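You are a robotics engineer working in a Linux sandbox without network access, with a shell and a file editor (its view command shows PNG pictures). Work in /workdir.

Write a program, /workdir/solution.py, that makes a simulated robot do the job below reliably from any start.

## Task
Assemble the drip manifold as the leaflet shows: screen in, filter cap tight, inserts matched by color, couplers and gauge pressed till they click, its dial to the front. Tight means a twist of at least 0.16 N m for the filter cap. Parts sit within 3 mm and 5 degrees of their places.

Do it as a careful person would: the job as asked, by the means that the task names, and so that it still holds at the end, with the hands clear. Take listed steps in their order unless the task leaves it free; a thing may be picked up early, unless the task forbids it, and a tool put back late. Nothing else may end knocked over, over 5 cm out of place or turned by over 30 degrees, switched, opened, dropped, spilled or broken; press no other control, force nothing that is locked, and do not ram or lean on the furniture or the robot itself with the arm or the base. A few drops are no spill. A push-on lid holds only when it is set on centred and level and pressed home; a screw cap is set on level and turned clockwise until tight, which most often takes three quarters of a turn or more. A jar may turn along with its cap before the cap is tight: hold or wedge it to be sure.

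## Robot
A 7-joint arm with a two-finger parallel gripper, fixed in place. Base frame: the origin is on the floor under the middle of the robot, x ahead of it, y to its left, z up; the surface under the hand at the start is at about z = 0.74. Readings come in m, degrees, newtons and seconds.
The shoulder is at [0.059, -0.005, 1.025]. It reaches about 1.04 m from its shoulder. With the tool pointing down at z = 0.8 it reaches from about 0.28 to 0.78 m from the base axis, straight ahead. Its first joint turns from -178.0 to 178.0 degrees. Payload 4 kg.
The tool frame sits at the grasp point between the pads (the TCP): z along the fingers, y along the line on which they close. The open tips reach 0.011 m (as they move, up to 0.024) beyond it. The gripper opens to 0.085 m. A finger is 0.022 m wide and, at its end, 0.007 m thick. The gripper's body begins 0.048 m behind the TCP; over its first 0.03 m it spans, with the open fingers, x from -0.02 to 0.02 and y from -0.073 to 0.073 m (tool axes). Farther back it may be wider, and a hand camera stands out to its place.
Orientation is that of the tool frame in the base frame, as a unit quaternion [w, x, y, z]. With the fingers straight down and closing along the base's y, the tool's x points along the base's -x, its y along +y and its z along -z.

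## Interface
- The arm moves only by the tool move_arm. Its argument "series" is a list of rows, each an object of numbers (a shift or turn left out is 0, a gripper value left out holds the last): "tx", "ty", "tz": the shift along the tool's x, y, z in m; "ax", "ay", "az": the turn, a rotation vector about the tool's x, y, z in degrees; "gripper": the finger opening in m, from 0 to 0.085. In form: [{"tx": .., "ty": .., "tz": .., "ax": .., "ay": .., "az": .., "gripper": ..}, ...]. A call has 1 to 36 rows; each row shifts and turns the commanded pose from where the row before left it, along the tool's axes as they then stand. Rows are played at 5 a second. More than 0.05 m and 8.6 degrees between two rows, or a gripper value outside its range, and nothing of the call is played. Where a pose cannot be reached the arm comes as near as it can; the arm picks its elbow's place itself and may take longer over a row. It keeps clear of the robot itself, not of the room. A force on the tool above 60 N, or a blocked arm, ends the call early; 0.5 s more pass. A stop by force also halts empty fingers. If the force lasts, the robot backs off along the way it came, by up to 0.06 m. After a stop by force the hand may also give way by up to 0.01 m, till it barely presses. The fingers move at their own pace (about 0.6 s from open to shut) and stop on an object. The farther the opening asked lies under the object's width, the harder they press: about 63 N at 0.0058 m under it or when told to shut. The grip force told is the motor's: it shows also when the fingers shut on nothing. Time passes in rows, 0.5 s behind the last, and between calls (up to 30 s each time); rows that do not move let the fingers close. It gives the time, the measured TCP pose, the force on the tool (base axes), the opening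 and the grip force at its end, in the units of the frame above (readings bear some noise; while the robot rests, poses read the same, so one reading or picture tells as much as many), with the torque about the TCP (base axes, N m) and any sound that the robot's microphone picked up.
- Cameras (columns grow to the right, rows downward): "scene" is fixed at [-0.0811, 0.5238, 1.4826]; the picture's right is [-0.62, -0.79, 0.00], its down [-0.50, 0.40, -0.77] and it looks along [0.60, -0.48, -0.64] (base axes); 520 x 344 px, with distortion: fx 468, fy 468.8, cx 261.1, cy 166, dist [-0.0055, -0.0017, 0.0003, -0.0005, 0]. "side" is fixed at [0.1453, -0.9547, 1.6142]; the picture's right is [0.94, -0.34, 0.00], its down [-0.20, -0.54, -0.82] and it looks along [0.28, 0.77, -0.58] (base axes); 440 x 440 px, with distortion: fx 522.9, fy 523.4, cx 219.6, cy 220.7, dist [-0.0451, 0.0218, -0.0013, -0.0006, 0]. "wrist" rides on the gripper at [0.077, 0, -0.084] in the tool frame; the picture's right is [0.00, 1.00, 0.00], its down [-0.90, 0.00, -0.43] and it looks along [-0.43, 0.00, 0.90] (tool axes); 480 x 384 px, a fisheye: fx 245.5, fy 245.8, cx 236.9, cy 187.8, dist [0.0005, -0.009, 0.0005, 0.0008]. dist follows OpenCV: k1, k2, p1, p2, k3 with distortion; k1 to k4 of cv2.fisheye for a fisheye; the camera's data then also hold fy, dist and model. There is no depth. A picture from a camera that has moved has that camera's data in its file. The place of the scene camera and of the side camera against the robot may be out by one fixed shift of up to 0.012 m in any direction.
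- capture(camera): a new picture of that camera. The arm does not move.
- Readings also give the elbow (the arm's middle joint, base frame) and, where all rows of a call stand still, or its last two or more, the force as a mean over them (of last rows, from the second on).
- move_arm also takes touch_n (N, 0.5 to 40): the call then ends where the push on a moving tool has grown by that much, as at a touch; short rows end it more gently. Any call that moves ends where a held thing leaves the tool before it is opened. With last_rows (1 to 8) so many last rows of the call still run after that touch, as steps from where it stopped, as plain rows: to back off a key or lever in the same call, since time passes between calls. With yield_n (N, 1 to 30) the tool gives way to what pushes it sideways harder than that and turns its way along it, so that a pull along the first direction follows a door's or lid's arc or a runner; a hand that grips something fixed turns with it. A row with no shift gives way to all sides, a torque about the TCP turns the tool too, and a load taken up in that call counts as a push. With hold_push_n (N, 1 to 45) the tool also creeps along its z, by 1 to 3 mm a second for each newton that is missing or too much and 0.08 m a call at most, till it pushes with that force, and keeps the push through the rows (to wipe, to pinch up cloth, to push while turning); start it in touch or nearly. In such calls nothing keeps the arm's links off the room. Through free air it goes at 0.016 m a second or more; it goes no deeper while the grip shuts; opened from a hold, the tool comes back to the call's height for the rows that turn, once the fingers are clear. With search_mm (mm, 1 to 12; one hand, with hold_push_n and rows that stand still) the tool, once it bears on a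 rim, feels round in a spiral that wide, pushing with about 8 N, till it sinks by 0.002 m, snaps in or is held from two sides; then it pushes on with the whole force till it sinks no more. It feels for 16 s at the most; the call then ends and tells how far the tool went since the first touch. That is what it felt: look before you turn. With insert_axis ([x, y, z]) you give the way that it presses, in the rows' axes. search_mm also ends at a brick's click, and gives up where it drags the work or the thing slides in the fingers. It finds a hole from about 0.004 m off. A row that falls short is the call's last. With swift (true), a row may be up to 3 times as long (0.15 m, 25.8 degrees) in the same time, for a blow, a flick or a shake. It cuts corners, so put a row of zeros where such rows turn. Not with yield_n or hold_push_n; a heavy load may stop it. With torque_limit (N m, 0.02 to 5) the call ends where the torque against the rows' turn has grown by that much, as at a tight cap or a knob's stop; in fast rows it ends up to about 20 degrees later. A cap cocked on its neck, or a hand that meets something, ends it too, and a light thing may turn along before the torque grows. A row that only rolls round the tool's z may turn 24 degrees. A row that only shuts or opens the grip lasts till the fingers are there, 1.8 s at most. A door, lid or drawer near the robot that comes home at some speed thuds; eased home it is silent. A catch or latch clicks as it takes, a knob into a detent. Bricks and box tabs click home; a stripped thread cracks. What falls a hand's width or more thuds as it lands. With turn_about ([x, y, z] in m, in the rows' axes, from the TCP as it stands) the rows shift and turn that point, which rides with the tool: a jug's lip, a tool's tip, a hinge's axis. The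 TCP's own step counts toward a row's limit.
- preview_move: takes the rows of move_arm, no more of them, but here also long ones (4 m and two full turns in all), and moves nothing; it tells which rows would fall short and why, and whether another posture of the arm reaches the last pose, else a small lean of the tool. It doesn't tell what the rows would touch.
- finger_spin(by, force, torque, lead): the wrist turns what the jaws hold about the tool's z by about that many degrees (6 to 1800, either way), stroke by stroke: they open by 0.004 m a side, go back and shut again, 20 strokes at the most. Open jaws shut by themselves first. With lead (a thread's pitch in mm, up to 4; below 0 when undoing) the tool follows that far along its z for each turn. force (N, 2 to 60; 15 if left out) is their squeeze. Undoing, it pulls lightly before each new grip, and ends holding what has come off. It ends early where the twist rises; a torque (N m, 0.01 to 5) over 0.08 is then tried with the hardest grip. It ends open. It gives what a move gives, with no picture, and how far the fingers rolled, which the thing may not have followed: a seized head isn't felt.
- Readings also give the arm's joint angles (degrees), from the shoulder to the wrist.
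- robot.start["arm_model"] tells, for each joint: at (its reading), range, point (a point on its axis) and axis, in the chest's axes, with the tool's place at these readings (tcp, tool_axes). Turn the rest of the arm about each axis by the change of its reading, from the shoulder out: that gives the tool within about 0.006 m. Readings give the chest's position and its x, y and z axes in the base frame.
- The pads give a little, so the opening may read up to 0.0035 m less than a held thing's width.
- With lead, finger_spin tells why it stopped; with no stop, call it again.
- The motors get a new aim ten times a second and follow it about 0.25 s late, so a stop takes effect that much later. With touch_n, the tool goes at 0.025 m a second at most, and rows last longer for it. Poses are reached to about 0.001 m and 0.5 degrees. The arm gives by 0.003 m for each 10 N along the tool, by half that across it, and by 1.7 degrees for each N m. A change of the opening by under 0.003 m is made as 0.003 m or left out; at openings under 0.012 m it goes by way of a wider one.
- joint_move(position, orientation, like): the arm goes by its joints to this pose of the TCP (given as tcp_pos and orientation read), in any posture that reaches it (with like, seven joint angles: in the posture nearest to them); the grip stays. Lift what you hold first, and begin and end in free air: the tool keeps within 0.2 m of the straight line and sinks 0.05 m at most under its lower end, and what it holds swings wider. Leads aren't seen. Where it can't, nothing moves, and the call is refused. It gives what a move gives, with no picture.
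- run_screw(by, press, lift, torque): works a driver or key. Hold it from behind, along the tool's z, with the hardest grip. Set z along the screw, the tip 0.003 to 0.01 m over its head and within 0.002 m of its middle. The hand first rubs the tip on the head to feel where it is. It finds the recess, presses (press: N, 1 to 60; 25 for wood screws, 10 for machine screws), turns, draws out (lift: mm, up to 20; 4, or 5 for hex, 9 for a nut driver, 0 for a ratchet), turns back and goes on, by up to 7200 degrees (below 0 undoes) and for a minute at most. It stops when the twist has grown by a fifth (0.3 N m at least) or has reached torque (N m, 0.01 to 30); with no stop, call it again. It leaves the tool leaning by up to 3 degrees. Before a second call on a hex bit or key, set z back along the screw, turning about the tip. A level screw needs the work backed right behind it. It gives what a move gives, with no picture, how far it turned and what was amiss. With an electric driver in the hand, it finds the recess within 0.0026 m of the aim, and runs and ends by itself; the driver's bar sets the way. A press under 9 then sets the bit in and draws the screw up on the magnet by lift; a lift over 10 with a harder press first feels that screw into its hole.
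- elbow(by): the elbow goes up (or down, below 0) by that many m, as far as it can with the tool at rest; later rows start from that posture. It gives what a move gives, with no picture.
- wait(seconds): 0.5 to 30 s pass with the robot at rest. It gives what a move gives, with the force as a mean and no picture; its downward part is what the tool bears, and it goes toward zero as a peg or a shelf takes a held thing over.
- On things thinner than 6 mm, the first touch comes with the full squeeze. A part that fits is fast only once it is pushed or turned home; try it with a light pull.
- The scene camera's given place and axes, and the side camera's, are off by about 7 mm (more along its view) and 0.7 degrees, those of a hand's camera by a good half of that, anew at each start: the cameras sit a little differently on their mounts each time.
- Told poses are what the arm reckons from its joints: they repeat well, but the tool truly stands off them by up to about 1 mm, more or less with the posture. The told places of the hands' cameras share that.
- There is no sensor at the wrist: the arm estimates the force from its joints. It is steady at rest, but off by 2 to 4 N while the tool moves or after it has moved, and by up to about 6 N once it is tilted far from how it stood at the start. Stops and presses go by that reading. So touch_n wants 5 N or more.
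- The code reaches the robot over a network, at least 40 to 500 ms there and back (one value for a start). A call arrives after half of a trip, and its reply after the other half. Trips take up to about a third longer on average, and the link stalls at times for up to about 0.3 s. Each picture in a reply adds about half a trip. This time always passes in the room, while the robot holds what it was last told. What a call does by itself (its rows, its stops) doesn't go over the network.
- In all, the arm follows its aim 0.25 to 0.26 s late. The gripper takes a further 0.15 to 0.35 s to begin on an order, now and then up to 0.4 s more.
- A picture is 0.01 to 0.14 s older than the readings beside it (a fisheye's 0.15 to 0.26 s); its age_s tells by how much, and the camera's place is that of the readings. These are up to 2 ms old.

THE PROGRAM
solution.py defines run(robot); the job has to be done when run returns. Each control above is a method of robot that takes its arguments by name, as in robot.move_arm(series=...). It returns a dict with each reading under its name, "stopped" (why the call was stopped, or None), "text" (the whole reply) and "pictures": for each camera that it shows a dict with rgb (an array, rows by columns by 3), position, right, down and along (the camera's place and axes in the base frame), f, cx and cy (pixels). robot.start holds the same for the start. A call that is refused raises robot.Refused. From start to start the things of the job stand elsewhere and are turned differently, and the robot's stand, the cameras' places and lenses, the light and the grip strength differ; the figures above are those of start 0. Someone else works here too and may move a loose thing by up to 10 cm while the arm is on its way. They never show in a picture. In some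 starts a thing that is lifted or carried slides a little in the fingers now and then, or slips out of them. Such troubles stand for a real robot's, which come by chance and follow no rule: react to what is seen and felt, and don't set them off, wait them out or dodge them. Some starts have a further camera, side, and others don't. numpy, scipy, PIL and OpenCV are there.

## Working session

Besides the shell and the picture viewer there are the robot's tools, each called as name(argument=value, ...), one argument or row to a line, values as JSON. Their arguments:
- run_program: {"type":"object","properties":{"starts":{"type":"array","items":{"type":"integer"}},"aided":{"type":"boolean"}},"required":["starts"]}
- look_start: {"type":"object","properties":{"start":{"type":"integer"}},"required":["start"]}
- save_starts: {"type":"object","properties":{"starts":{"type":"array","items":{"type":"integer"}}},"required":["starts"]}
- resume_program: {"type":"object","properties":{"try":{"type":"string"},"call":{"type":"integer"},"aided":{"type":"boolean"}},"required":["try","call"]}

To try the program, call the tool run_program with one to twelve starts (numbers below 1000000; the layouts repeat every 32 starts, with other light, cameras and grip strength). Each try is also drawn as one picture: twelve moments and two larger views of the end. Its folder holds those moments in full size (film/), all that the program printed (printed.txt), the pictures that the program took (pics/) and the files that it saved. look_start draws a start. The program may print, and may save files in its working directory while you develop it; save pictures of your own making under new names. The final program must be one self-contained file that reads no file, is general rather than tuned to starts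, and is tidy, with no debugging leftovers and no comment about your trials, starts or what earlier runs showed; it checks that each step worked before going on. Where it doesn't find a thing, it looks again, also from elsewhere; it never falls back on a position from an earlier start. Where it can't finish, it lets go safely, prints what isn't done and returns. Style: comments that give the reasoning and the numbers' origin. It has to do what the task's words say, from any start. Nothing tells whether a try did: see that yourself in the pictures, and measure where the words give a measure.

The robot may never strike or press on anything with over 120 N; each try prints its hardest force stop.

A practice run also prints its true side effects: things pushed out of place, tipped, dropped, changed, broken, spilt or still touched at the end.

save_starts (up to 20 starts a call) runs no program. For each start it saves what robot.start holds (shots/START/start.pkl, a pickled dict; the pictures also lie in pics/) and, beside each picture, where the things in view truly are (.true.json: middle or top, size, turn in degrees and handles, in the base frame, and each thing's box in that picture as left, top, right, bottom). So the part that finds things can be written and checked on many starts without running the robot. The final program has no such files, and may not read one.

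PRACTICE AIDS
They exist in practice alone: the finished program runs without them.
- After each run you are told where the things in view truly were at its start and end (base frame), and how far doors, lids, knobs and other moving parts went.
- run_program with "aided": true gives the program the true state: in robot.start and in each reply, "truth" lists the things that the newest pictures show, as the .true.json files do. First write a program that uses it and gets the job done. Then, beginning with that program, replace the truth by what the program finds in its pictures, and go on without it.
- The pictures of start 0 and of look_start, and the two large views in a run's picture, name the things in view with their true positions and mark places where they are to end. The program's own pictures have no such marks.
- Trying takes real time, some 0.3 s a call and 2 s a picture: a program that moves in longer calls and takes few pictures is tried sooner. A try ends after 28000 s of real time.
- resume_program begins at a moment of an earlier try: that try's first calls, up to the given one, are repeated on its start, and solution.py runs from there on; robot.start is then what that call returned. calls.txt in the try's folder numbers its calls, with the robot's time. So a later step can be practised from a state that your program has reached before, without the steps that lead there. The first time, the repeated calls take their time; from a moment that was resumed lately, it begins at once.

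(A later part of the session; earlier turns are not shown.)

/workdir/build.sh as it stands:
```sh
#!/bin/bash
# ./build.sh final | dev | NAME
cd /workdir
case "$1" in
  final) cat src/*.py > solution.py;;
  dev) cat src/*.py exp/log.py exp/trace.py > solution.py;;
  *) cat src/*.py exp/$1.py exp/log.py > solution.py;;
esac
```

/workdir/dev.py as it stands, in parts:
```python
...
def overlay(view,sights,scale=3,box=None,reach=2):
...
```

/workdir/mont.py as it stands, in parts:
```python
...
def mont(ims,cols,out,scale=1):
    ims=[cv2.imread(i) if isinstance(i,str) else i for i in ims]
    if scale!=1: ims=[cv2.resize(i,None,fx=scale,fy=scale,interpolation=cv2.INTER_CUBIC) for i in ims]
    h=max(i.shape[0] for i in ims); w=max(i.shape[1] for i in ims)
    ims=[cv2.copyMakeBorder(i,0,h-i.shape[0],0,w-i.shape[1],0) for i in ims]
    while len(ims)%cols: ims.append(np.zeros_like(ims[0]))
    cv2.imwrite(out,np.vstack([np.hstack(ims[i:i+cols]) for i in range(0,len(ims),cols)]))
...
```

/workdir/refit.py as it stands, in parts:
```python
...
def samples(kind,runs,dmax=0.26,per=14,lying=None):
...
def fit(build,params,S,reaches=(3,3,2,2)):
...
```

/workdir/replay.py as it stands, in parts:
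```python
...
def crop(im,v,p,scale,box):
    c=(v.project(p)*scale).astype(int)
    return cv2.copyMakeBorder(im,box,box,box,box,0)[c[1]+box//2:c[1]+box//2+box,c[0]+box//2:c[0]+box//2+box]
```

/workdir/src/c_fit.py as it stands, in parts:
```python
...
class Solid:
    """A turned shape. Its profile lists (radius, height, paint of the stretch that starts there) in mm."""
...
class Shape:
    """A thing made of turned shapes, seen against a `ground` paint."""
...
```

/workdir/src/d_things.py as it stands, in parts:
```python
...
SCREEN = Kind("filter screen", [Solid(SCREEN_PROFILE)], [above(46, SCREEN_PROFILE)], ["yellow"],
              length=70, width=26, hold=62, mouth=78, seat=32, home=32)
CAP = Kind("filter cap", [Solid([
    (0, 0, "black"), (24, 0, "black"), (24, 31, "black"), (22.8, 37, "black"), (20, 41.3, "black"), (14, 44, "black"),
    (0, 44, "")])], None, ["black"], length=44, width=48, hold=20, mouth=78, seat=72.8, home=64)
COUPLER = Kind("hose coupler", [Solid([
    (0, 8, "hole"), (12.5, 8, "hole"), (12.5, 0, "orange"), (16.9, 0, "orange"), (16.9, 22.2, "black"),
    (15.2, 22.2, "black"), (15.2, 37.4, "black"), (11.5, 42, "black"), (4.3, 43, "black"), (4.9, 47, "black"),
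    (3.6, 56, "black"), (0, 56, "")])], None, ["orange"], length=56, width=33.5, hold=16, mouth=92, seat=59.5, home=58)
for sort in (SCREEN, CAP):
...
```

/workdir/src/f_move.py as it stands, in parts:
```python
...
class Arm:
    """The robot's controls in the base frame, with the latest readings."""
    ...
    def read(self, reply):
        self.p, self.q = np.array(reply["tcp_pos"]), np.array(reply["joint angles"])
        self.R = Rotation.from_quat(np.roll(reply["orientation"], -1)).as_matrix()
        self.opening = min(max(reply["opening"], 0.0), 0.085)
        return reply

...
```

View /workdir/view/a.png

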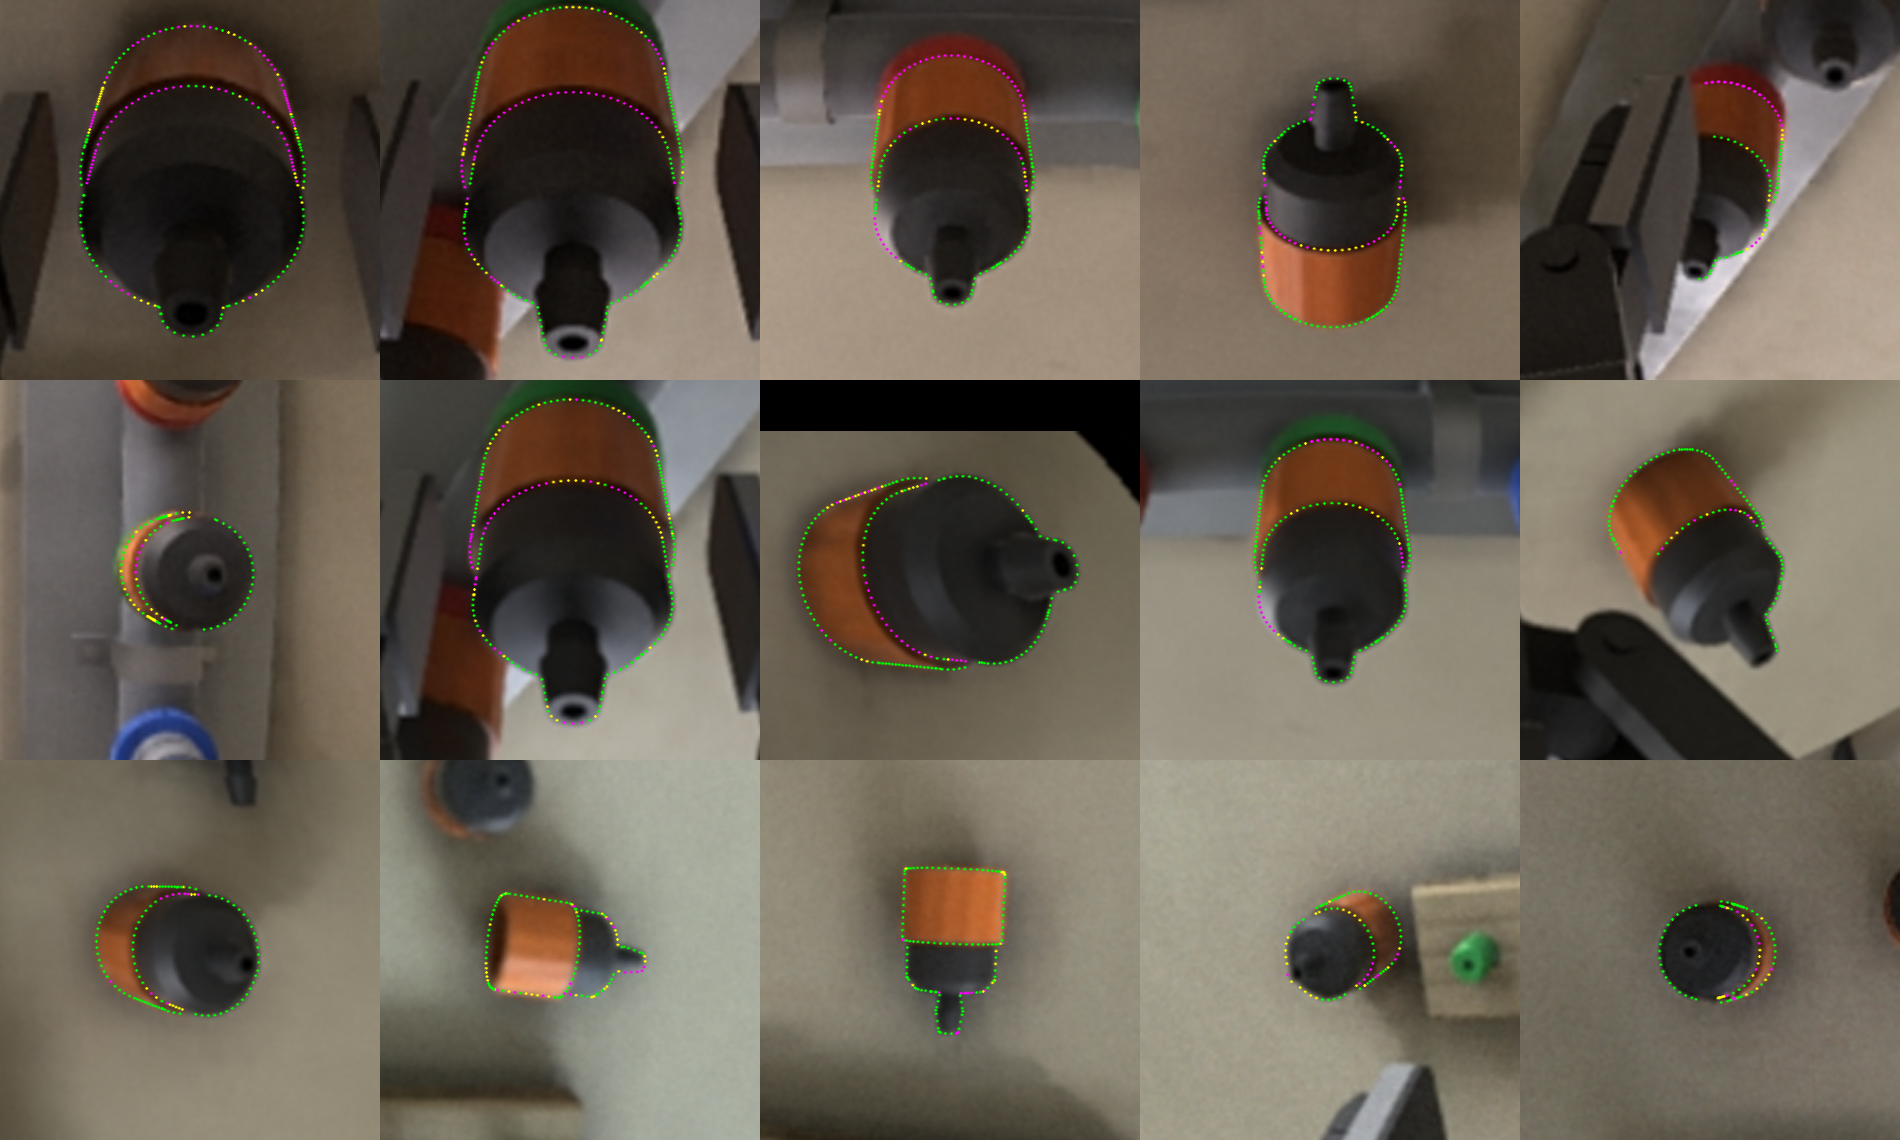

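```bash
cd /workdir; python3 - <<'E'
from refit import *
R=[('010',0),('010',1)]; R9=[('009',s) for s in (4,5,6,12,15,19)]
S=samples(COUPLER,R,per=26)+samples(COUPLER,R9,0.3,3)
def build(p): return Shape([Solid([(0,18,'orange'),(12.5,18,'orange'),(12.5,0,'orange'),(p['r1'],0,'orange'),(p['r1'],p['z2'],'black'),(p['r3'],p['z2'],'black'),(p['r3'],p['z4'],'black'),(p['r5'],p['z5'],'black'),(p['r6'],p['z6'],'black'),(p['r6'],p['z6b'],'black'),(p['r7'],p['z7'],'black'),(p['r8'],p['z8'],'black'),(0,p['z8'],'')])])
sh,S2=fit(build,dict(r1=17,z2=24,r3=15.2,z4=37.2,r5=12.4,z5=41,r6=3.6,z6=42.2,z6b=46,r7=4.8,z7=48.7,r8=3.45,z8=56),S)
ims=[]
def add(sh,S,n=5):
    S=[S[i] for i in np.linspace(0,len(S)-1,min(n,len(S))).astype(int)]
    ims.extend(crop(overlay(v,[(sh,p.R,p.p)],3),v,p.middle,3,380) for v,p in S)
add(sh,S2[:30])
S=samples(CAP,R,per=10)+samples(CAP,R9,0.32,3)
def build(p): return Shape([Solid([(0,0,'black'),(p['r0'],0,'black'),(p['r1'],p['z1'],'black'),(p['r2'],p['z2'],'black'),(p['r3'],p['z3'],'black'),(p['r4'],p['z4'],'black'),(0,p['z4'],'')])])
sh,S2=fit(build,dict(r0=24,r1=24,z1=31,r2=22.8,z2=37,r3=20,z3=41.3,r4=14,z4=44),S); add(sh,S2[:14])
S=[s for s in samples(SCREEN,R,per=10)+samples(SCREEN,R9,0.32,3) if s[1].rest is SCREEN.standing]
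def build(p): return Shape([Solid([(0,0,'yellow_foot'),(p['r0'],0,'yellow_foot'),(p['r1'],2,'yellow_foot'),(p['r1'],p['z1'],'yellow_foot'),(p['rm'],p['z1'],'mesh'),(p['rm'],p['z2'],'yellow'),(p['r2'],p['z2'],'yellow'),(p['r2'],p['z3'],'yellow'),(p['r4'],p['z4'],'yellow'),(0,p['z4'],'')])])
sh,S2=fit(build,dict(r0=11,r1=12.5,z1=7.8,rm=12.1,z2=61.2,r2=12.9,z3=67.4,r4=11,z4=70),S); add(sh,S2[:8])
mont(ims,5,'view/a.png')
E
```

```text
views 69 n 8561 median 0.21 agree 0.821 mean dz 0.01
{'r1': 16.89, 'z2': 24.58, 'r3': 15.3, 'z4': 37.12, 'r5': 12.35, 'z5': 40.79, 'r6': 3.77, 'z6': 41.84, 'z6b': 46.61, 'r7': 4.69, 'z7': 48.92, 'r8': 3.46, 'z8': 56.2}
views 29 n 3332 median 0.231 agree 0.831 mean dz -0.0
{'r0': 23.98, 'r1': 23.89, 'z1': 30.25, 'r2': 22.05, 'z2': 37.53, 'r3': 20.8, 'z3': 40.65, 'r4': 14.0, 'z4': 44.0}
views 13 n 1482 median 0.251 agree 0.798 mean dz 0.0
{'r0': 11.0, 'r1': 13.1, 'z1': 8.04, 'rm': 12.02, 'z2': 60.9, 'r2': 12.77, 'z3': 67.71, 'r4': 11.23, 'z4': 69.71}
```

View /workdir/view/a.png

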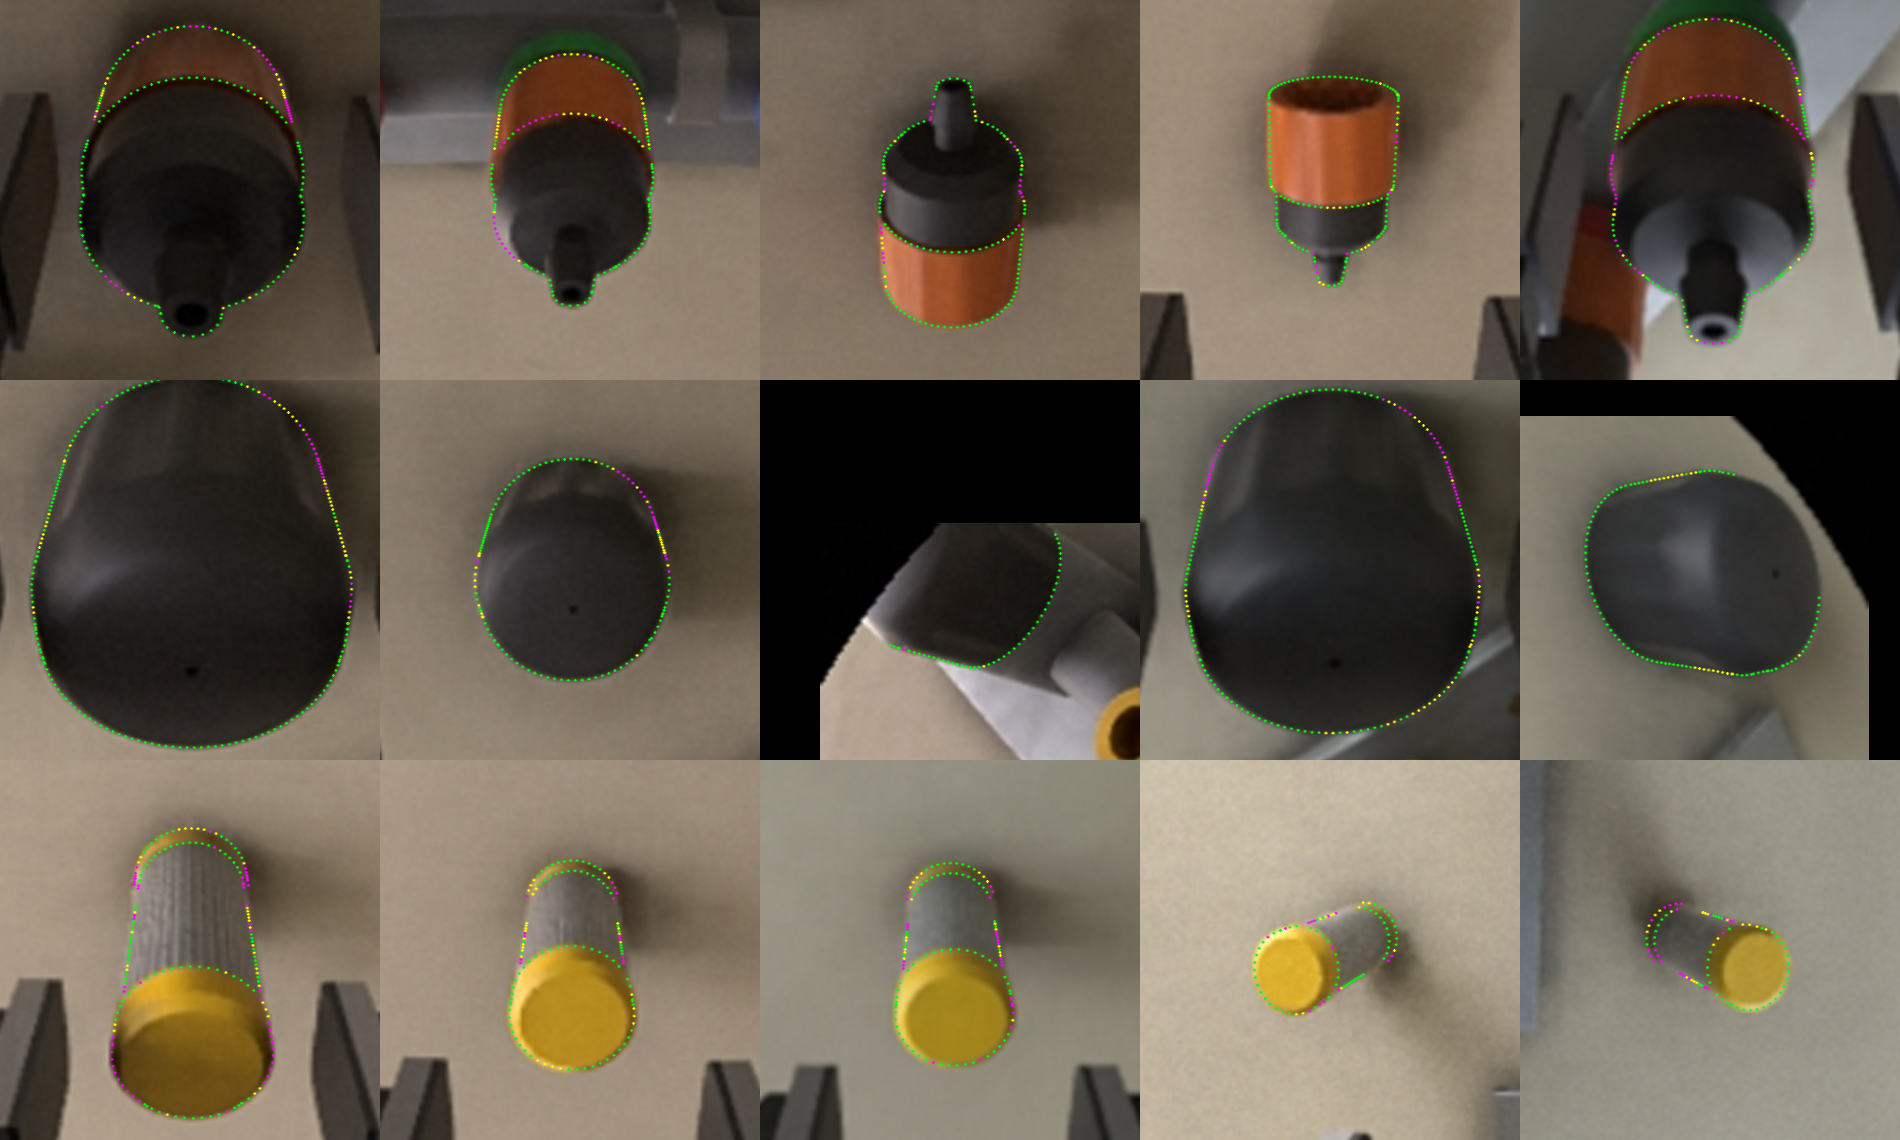

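```bash
cd /workdir; python3 - <<'E'
f='/workdir/src/d_things.py'; s=open(f).read()
a=s.index('    (0, 8, "hole"), (12.5, 8'); b=s.index('None, ["orange"]')
s=s[:a]+'''    (0, 18, "orange"), (12.5, 18, "orange"), (12.5, 0, "orange"), (16.9, 0, "orange"), (16.9, 24.5, "black"),
    (15.3, 24.5, "black"), (15.3, 37.1, "black"), (12.4, 40.8, "black"), (3.8, 41.8, "black"), (3.8, 46.6, "black"),
    (4.7, 48.9, "black"), (3.5, 56.1, "black"), (0, 56.1, "")])],
    '''+s[b:]
s=s.replace('''(0, 0, "black"), (24, 0, "black"), (24, 31, "black"), (22.8, 37, "black"), (20, 41.3, "black"), (14, 44, "black"),''','''(0, 0, "black"), (24, 0, "black"), (23.9, 30.3, "black"), (22.1, 37.5, "black"), (20.8, 40.7, "black"), (14, 44, "black"),''')
open(f,'w').write(s)
E
sed -n 195,206p runs/010_start1/calls.txt
cat > exp/press.py <<'E'


def run(robot):
    arm = Arm(robot)
    def push(f, n=10, **k):
        r = arm.read(robot.move_arm(series=[{"tz": 0.0}] * n, hold_push_n=f, **k)); print(f, arm.p, r['contact_force'], r['ft_torque'], r['opening'], r['gripper_force'], r['stopped'])
        return 'snap' in r['text']
    for f in (37, 40, 42, 45):
        if push(f): break
    push(3)
    robot.capture(camera='wrist'); print([t for t in robot.truth if 'coupler' in t['name'] or 'green' in t['name']])
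E
./build.sh press
```

```text
195 440.9 s wait
196 441.0 s capture
197 442.3 s move_arm
198 445.3 s move_arm
199 447.9 s move_arm
200 449.7 s move_arm
201 452.3 s move_arm
202 454.1 s move_arm
203 456.7 s move_arm
204 458.5 s move_arm
205 459.9 s move_arm
206 461.3 s move_arm
```

resume_program(
  try="runs/010_start1",
  call=198,
  aided=true,
)

```text
start 1: the program ran to its end; ended at 458 s after 6 calls; force stops 0; side effects: dm coupler1 is still touched; picture: runs/011_start1/film.png
truly, at the start (base frame, m): filter screen middle [0.458, 0.407, 0.775], turned -82.0 degrees; red flow insert middle [0.597, -0.134, 0.761], turned -83.0 degrees; green flow insert middle [0.506, -0.145, 0.761], turned -83.0 degrees; blue flow insert middle [0.552, -0.139, 0.761], turned -83.0 degrees; filter cap middle [0.629, 0.399, 0.762], turned -174.0 degrees; pressure gauge middle [0.649, -0.128, 0.781], turned -83.0 degrees; hose coupler middle [0.457, -0.236, 0.768], turned -85.0 degrees; hose coupler middle [0.64, -0.239, 0.768], turned -89.0 degrees; hose coupler middle [0.705, -0.273, 0.756], turned -96.0 degrees; parts holder middle [0.577, -0.136, 0.751], turned -83.0 degrees
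truly, at the end (base frame, m): filter screen middle [0.589, 0.265, 0.807], turned -98.0 degrees; red flow insert middle [0.59, 0.11, 0.816], turned -53.0 degrees; green flow insert middle [0.59, 0.045, 0.816], turned -69.0 degrees; blue flow insert middle [0.59, -0.019, 0.816], turned -69.0 degrees; filter cap middle [0.59, 0.265, 0.826], turned 175.0 degrees; pressure gauge middle [0.649, -0.128, 0.781], turned -83.0 degrees; hose coupler middle [0.59, 0.11, 0.826], turned -41.0 degrees; hose coupler middle [0.59, 0.045, 0.826], turned -4.0 degrees; hose coupler middle [0.705, -0.273, 0.756], turned -96.0 degrees; drip manifold middle [0.59, 0.14, 0.779], turned -90.0 degrees; parts holder middle [0.577, -0.136, 0.751], turned -83.0 degrees; leaflet middle [0.865, 0.045, 0.873], turned -98.0 degrees
37 [0.5899 0.046  0.8328] [-10.4, -2.8, 37.2] [0.32, 0.41, -0.05] 0.0335 64.4 None
40 [0.5899 0.046  0.8327] [-10.9, -2.9, 39.9] [0.34, 0.39, -0.01] 0.0335 64.5 None
42 [0.5899 0.0461 0.8327] [-11.6, -3.1, 41.7] [0.37, 0.38, -0.04] 0.0335 64.1 None
   [4] move_arm ['heard: snap']
45 [0.5899 0.0467 0.8279] [-10.9, -2.3, 42.1] [0.51, 0.56, 0.12] 0.0335 63.7 None
3 [0.59   0.0468 0.8276] [3.2, -0.1, 1.6] [0.52, 0.05, 0.05] 0.0333 62.4 None
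[{'name': 'green flow insert', 'centre': [0.59, 0.045, 0.816], 'size': [0.014, 0.014, 0.032], 'yaw': -69.0, 'tilt': 0, 'foot_top_z': [0.8, 0.832]}, {'name': 'hose coupler', 'centre': [0.59, 0.11, 0.826], 'size': [0.034, 0.032, 0.056], 'yaw': -41.0, 'tilt': 0, 'foot_top_z': [0.798, 0.854]}, {'name': 'hose coupler', 'centre': [0.59, 0.045, 0.826], 'size': [0.034, 0.032, 0.056], 'yaw': -4.0, 'tilt': 0, 'foot_top_z': [0.798, 0.854]}, {'name': 'hose coupler', 'centre': [0.705, -0.273, 0.756], 'size': [0.034, 0.032, 0.056], 'yaw': -96.0, 'tilt': 90, 'foot_top_z': [0.74, 0.772]}]
calls 7 pics 1 cpu 0
```

```bash
cd /workdir && ls && wc -l src/*.py && cat src/a_arm.py src/b_cam.py
```

```text
ba.py
build.sh
dev.py
exp
geo_man.py
geo_parts.py
mont.py
pics
rect.py
refit.py
replay.py
runs
shots
show.py
solution.py
src
start0
t_plan.py
t_rough.py
t_survey.py
tools_truth.py
view
  104 src/a_arm.py
  127 src/b_cam.py
  200 src/c_fit.py
  171 src/d_things.py
  151 src/e_see.py
  115 src/f_move.py
  144 src/g_plan.py
  293 src/h_job.py
 1305 total
import copy
import functools
import itertools
import math

import cv2
import numpy as np
from scipy.spatial.transform import Rotation

X, Y, UP = np.eye(3)
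WRIST_TO_TCP = 0.31  # from the sixth joint's axis, by the arm's model


def turn(axis, degrees):
    return cv2.Rodrigues(np.asarray(axis, float) * math.radians(degrees))[0]


def rotvec(R):
    return Rotation.from_matrix(R).as_rotvec()


def unit(v):
    return np.asarray(v, float) / np.linalg.norm(v)


def heading(degrees):
    return np.array([math.cos(math.radians(degrees)), math.sin(math.radians(degrees)), 0.0])


def bearing(v):
    return math.degrees(math.atan2(v[1], v[0]))


def wrap(degrees):
    return (degrees + 180.0) % 360.0 - 180.0


def hand(side, lean=0.0):
    """Tool axes with the jaws closing level and the camera on the bearing `side`.

    With a positive lean the wrist swings over to that bearing, so the camera comes down."""
    x = heading(side)
    return np.column_stack([x, np.cross(-UP, x), -UP]) @ turn(Y, -lean)


class Kinematics:
    """The arm as robot.start["arm_model"] describes it."""

    def __init__(self, start):
        model = start["arm_model"]
        chest, axes = np.array(start["chest position"]), np.array(start["chest axes"]).T
        self.at = np.array(model["at"])
        self.range = np.array(model["range"])
        self.points = chest + np.array(model["point"]) @ axes.T
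        self.axes = np.array([unit(axes @ a) for a in model["axis"]])
        self.tcp = chest + axes @ model["tcp"]
        self.tool = axes @ np.array(model["tool_axes"]).T
        self.shoulder = np.array([*self.points[0, :2], self.points[1, 2]])
        # Upper arm plus forearm, less 3 %: the elbow stays bent by about 30 degrees.
        self.reach = 0.97 * sum(np.linalg.norm(self.points[j + 2] - self.points[j]) for j in (1, 3))

    def forward(self, q):
        """Tool position and axes, and each joint's point and axis."""
        R, t, points, axes = np.eye(3), np.zeros(3), [], []
        for point, axis, angle in zip(self.points, self.axes, q - self.at):
            points.append(R @ point + t)
            axes.append(R @ axis)
            step = turn(axis, angle)
            R, t = R @ step, t + R @ (point - step @ point)
        return R @ self.tcp + t, R @ self.tool, np.array(points), np.array(axes)

    def reaches(self, p, R):
        """Whether the wrist is within reach, yet 0.2 m off the first joint's axis and so clear of the robot's stand."""
        wrist = p - WRIST_TO_TCP * R[:, 2] - self.shoulder
        return np.linalg.norm(wrist) < self.reach and np.linalg.norm(wrist[:2]) > 0.2

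    def solve(self, p, R, swivel):
        """Joint angles for a pose with the third joint (the elbow's swivel) at a given angle, or None."""
        wrist = p - WRIST_TO_TCP * R[:, 2] - self.shoulder
        q = np.array([bearing(wrist) + 0.6 * swivel, 35, swivel, 85, 0, 60, wrap(bearing(R[:, 0]) - bearing(wrist))])
        free = [0, 1, 3, 4, 5, 6]
        for _ in range(30):
            here, tool, points, axes = self.forward(q)
            error = np.r_[p - here, 0.3 * rotvec(R @ tool.T)]
            if np.linalg.norm(error) < 2e-4:
                return wrap(q)
            J = np.vstack([np.cross(axes, here - points).T, 0.3 * axes.T])[:, free]
            step = np.degrees(np.linalg.solve(J.T @ J + 1e-4 * np.eye(6), J.T @ error))
            q[free] += step * min(1.0, 25.0 / np.abs(step).max())
        return None

    def posture(self, p, R):
        """Joint angles with room to spare, elbow up if possible, or None.

        Swivelling the elbow helps the last joint when the camera faces the robot. A wrist that is
        nearly straight (sixth joint under 15 degrees) can't follow straight lines."""
        for swivel in (0.0, 40.0, -40.0) if self.reaches(p, R) else ():
            q = self.solve(p, R, swivel)
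            if q is None:
                return None
            room = np.minimum(q - self.range[:, 0], self.range[:, 1] - q)
            if room.min() > 5 and room[6] > 10 and q[5] > 15 and abs(q[4]) < 110:
                return q
        return None


# The hand camera's told place in the tool frame (columns: right, down, along).
MOUNT_AT = np.array([0.0769, 0.0, -0.0844])
MOUNT_AXES = np.column_stack([[0.0, 1.0, 0.0], unit([-0.9026, 0.0, -0.4304]), unit([-0.4304, 0.0, 0.9026])])

# What a pixel can look like. The coloured looks have a range of hue (degrees, in log colour against the table)
# and a least strength, which is low for green because the hose is dull.
PLAIN, DARK, LIGHT, RED, ORANGE, YELLOW, GREEN, BLUE = range(8)
HUES = {RED: (-30, 42, 0.5), ORANGE: (42, 69, 0.5), YELLOW: (69, 105, 0.5), GREEN: (145, 205, 0.3), BLUE: (220, 285, 0.5)}


class View:
    """One picture and its camera. `mount` (shift, rotation vector) corrects a hand camera's told place."""

    def __init__(self, picture, mount=None):
        self.rgb = picture["rgb"].astype(np.float32)
        self.opponent = self.rgb @ OPPONENT.T
        self.free = np.zeros(self.rgb.shape[:2], bool)
        self.free[3:-3, 3:-3] = True
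        self.f = np.array([picture["f"], picture.get("fy", picture["f"])])
        self.centre = np.array([picture["cx"], picture["cy"]])
        self.dist = np.array(picture.get("dist", np.zeros(5)), float)
        self.fisheye = picture.get("model") == "fisheye"
        if self.fisheye:  # its image circle ends 62 degrees off the axis
            rows, columns = np.indices(self.free.shape)
            self.free &= np.hypot(columns - self.centre[0], rows - self.centre[1]) < 1.06 * self.f[0]
        told = np.column_stack([picture["right"], picture["down"], picture["along"]])
        self.axes = Rotation.from_matrix(told).as_matrix()
        self.eye = np.array(picture["position"], float)
        self.tool = self.axes @ MOUNT_AXES.T
        self.tcp = self.eye - self.tool @ MOUNT_AT
        if mount is not None:
            self.remount(mount)
        self.looks = self.classify()

    def remount(self, mount):
        self.eye = self.tcp + self.tool @ (MOUNT_AT + mount[:3])
        self.axes = self.tool @ cv2.Rodrigues(np.array(mount[3:], float))[0] @ MOUNT_AXES

    def project(self, points):
        c = (np.asarray(points, float) - self.eye) @ self.axes
        k = self.dist
        if self.fisheye:
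            across = np.maximum(np.hypot(c[..., 0], c[..., 1]), 1e-9)
            t = np.arctan2(across, c[..., 2])
            s = np.minimum(t * t, 2.5)
            xy = c[..., :2] * (t * (1 + s * (k[0] + s * (k[1] + s * (k[2] + s * k[3])))) / across)[..., None]
        else:
            depth = np.maximum(c[..., 2], 1e-3)
            x, y = c[..., 0] / depth, c[..., 1] / depth
            s = np.minimum(x * x + y * y, 1.5)
            gain = 1 + s * (k[0] + s * (k[1] + s * k[4]))
            xy = np.stack([x * gain + 2 * k[2] * x * y + k[3] * (s + 2 * x * x),
                           y * gain + 2 * k[3] * x * y + k[2] * (s + 2 * y * y)], -1)
        return xy * self.f + self.centre

    def rays(self, pixels):
        xy = (np.asarray(pixels, float) - self.centre) / self.f
        seen = np.maximum(np.linalg.norm(xy, axis=-1), 1e-9)
        k, t = self.dist, seen
        for _ in range(6):
            s = t * t
            higher = k[2] + s * k[3] if self.fisheye else k[4]
            t = seen / (1 + s * (k[0] + s * (k[1] + s * higher)))
        t = t if self.fisheye else np.arctan(t)
        c = np.concatenate([xy * (np.sin(t) / seen)[..., None], np.cos(t)[..., None]], -1)
        return c @ self.axes.T

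    def on_level(self, pixels, z):
        """Where the rays through these pixels meet the level plane at height z."""
        d = self.rays(pixels)
        return self.eye + d * ((z - self.eye[2]) / np.minimum(d[..., 2], -1e-3))[..., None]

    def shows(self, pixels):
        """Which of these pixels lie in the picture and are not covered by the hand."""
        return self.at(self.free, pixels)

    def faces(self, point):
        """Whether it shows this point from above; at under 30 degrees, too much else gets in the way."""
        return bool(self.shows(self.project(point))) and unit(point - self.eye)[2] < -0.5

    def classify(self):
        """Each pixel's look, judged against the table so that exposure and colour cast drop out."""
        smooth = cv2.GaussianBlur(self.rgb, (0, 0), 0.7)
        rows, columns = smooth.shape[:2]
        grid = np.stack(np.meshgrid(np.arange(0, columns, 4), np.arange(0, rows, 4)), -1)
        colours = smooth[::4, ::4][self.rays(grid)[..., 2] < -0.45]
        # The table fills most of a downward view, and is brighter than the hand and the parts.
        brightness = colours.sum(1)
        low, high = np.percentile(brightness, [50, 85])
        table = np.median(colours[(brightness >= low) & (brightness <= high)], 0)
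        r, g, b = np.moveaxis(np.log((smooth + 8) / (table + 8)), -1, 0)
        self.shade, self.warmth = (r + g + b) / 3, (r + g) / 2 - b
        self.table_level = float(table.mean())
        looks = np.full((rows, columns), PLAIN)
        looks[self.shade < -0.55] = DARK
        looks[(self.shade > -0.1) & (self.warmth < -0.06)] = LIGHT
        hue, strength = np.degrees(np.arctan2(self.warmth, r - g)), np.hypot(self.warmth, r - g)
        for look, (first, last, least) in HUES.items():
            looks[(strength > least) & ((hue - first) % 360 < last - first)] = look
        return looks

    def cover(self, hulls, margin=2):
        """Marks the pixels behind these convex sets of points as hidden."""
        hidden = np.zeros(self.free.shape, np.uint8)
        for points in hulls:
            cv2.fillConvexPoly(hidden, cv2.convexHull(np.round(self.project(points)).astype(np.int32)), 1)
        self.free = self.free & (cv2.dilate(hidden, np.ones((2 * margin + 1,) * 2, np.uint8)) == 0)

    def at(self, image, pixels):
        u, v = np.moveaxis(np.round(pixels).astype(int), -1, 0)
        return image[np.clip(v, 0, image.shape[0] - 1), np.clip(u, 0, image.shape[1] - 1)]

    def blobs(self, look):
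        """Centre and area (px) of each patch with this look."""
        masks, found = [((self.looks == look) & self.free).astype(np.uint8)], []
        if look == DARK:
            # Shadows keep the table's warm colour and black plastic doesn't. It runs into the grey plate at
            # some levels of darkness and falls apart at others, so several are tried.
            masks = [cv2.morphologyEx(masks[0] & (self.warmth < -0.04) & (self.shade < level), cv2.MORPH_OPEN, np.ones((4, 4)))
                     for level in (-0.6, -0.85, -1.1)]
        for mask in masks:
            _, _, stats, centres = cv2.connectedComponentsWithStats(mask)
            found += [(centre, area) for centre, area in zip(centres[1:], stats[1:, cv2.CC_STAT_AREA])
                      if area >= 6 and all(np.linalg.norm(centre - other) > 2 for other, _ in found)]
        return found
```

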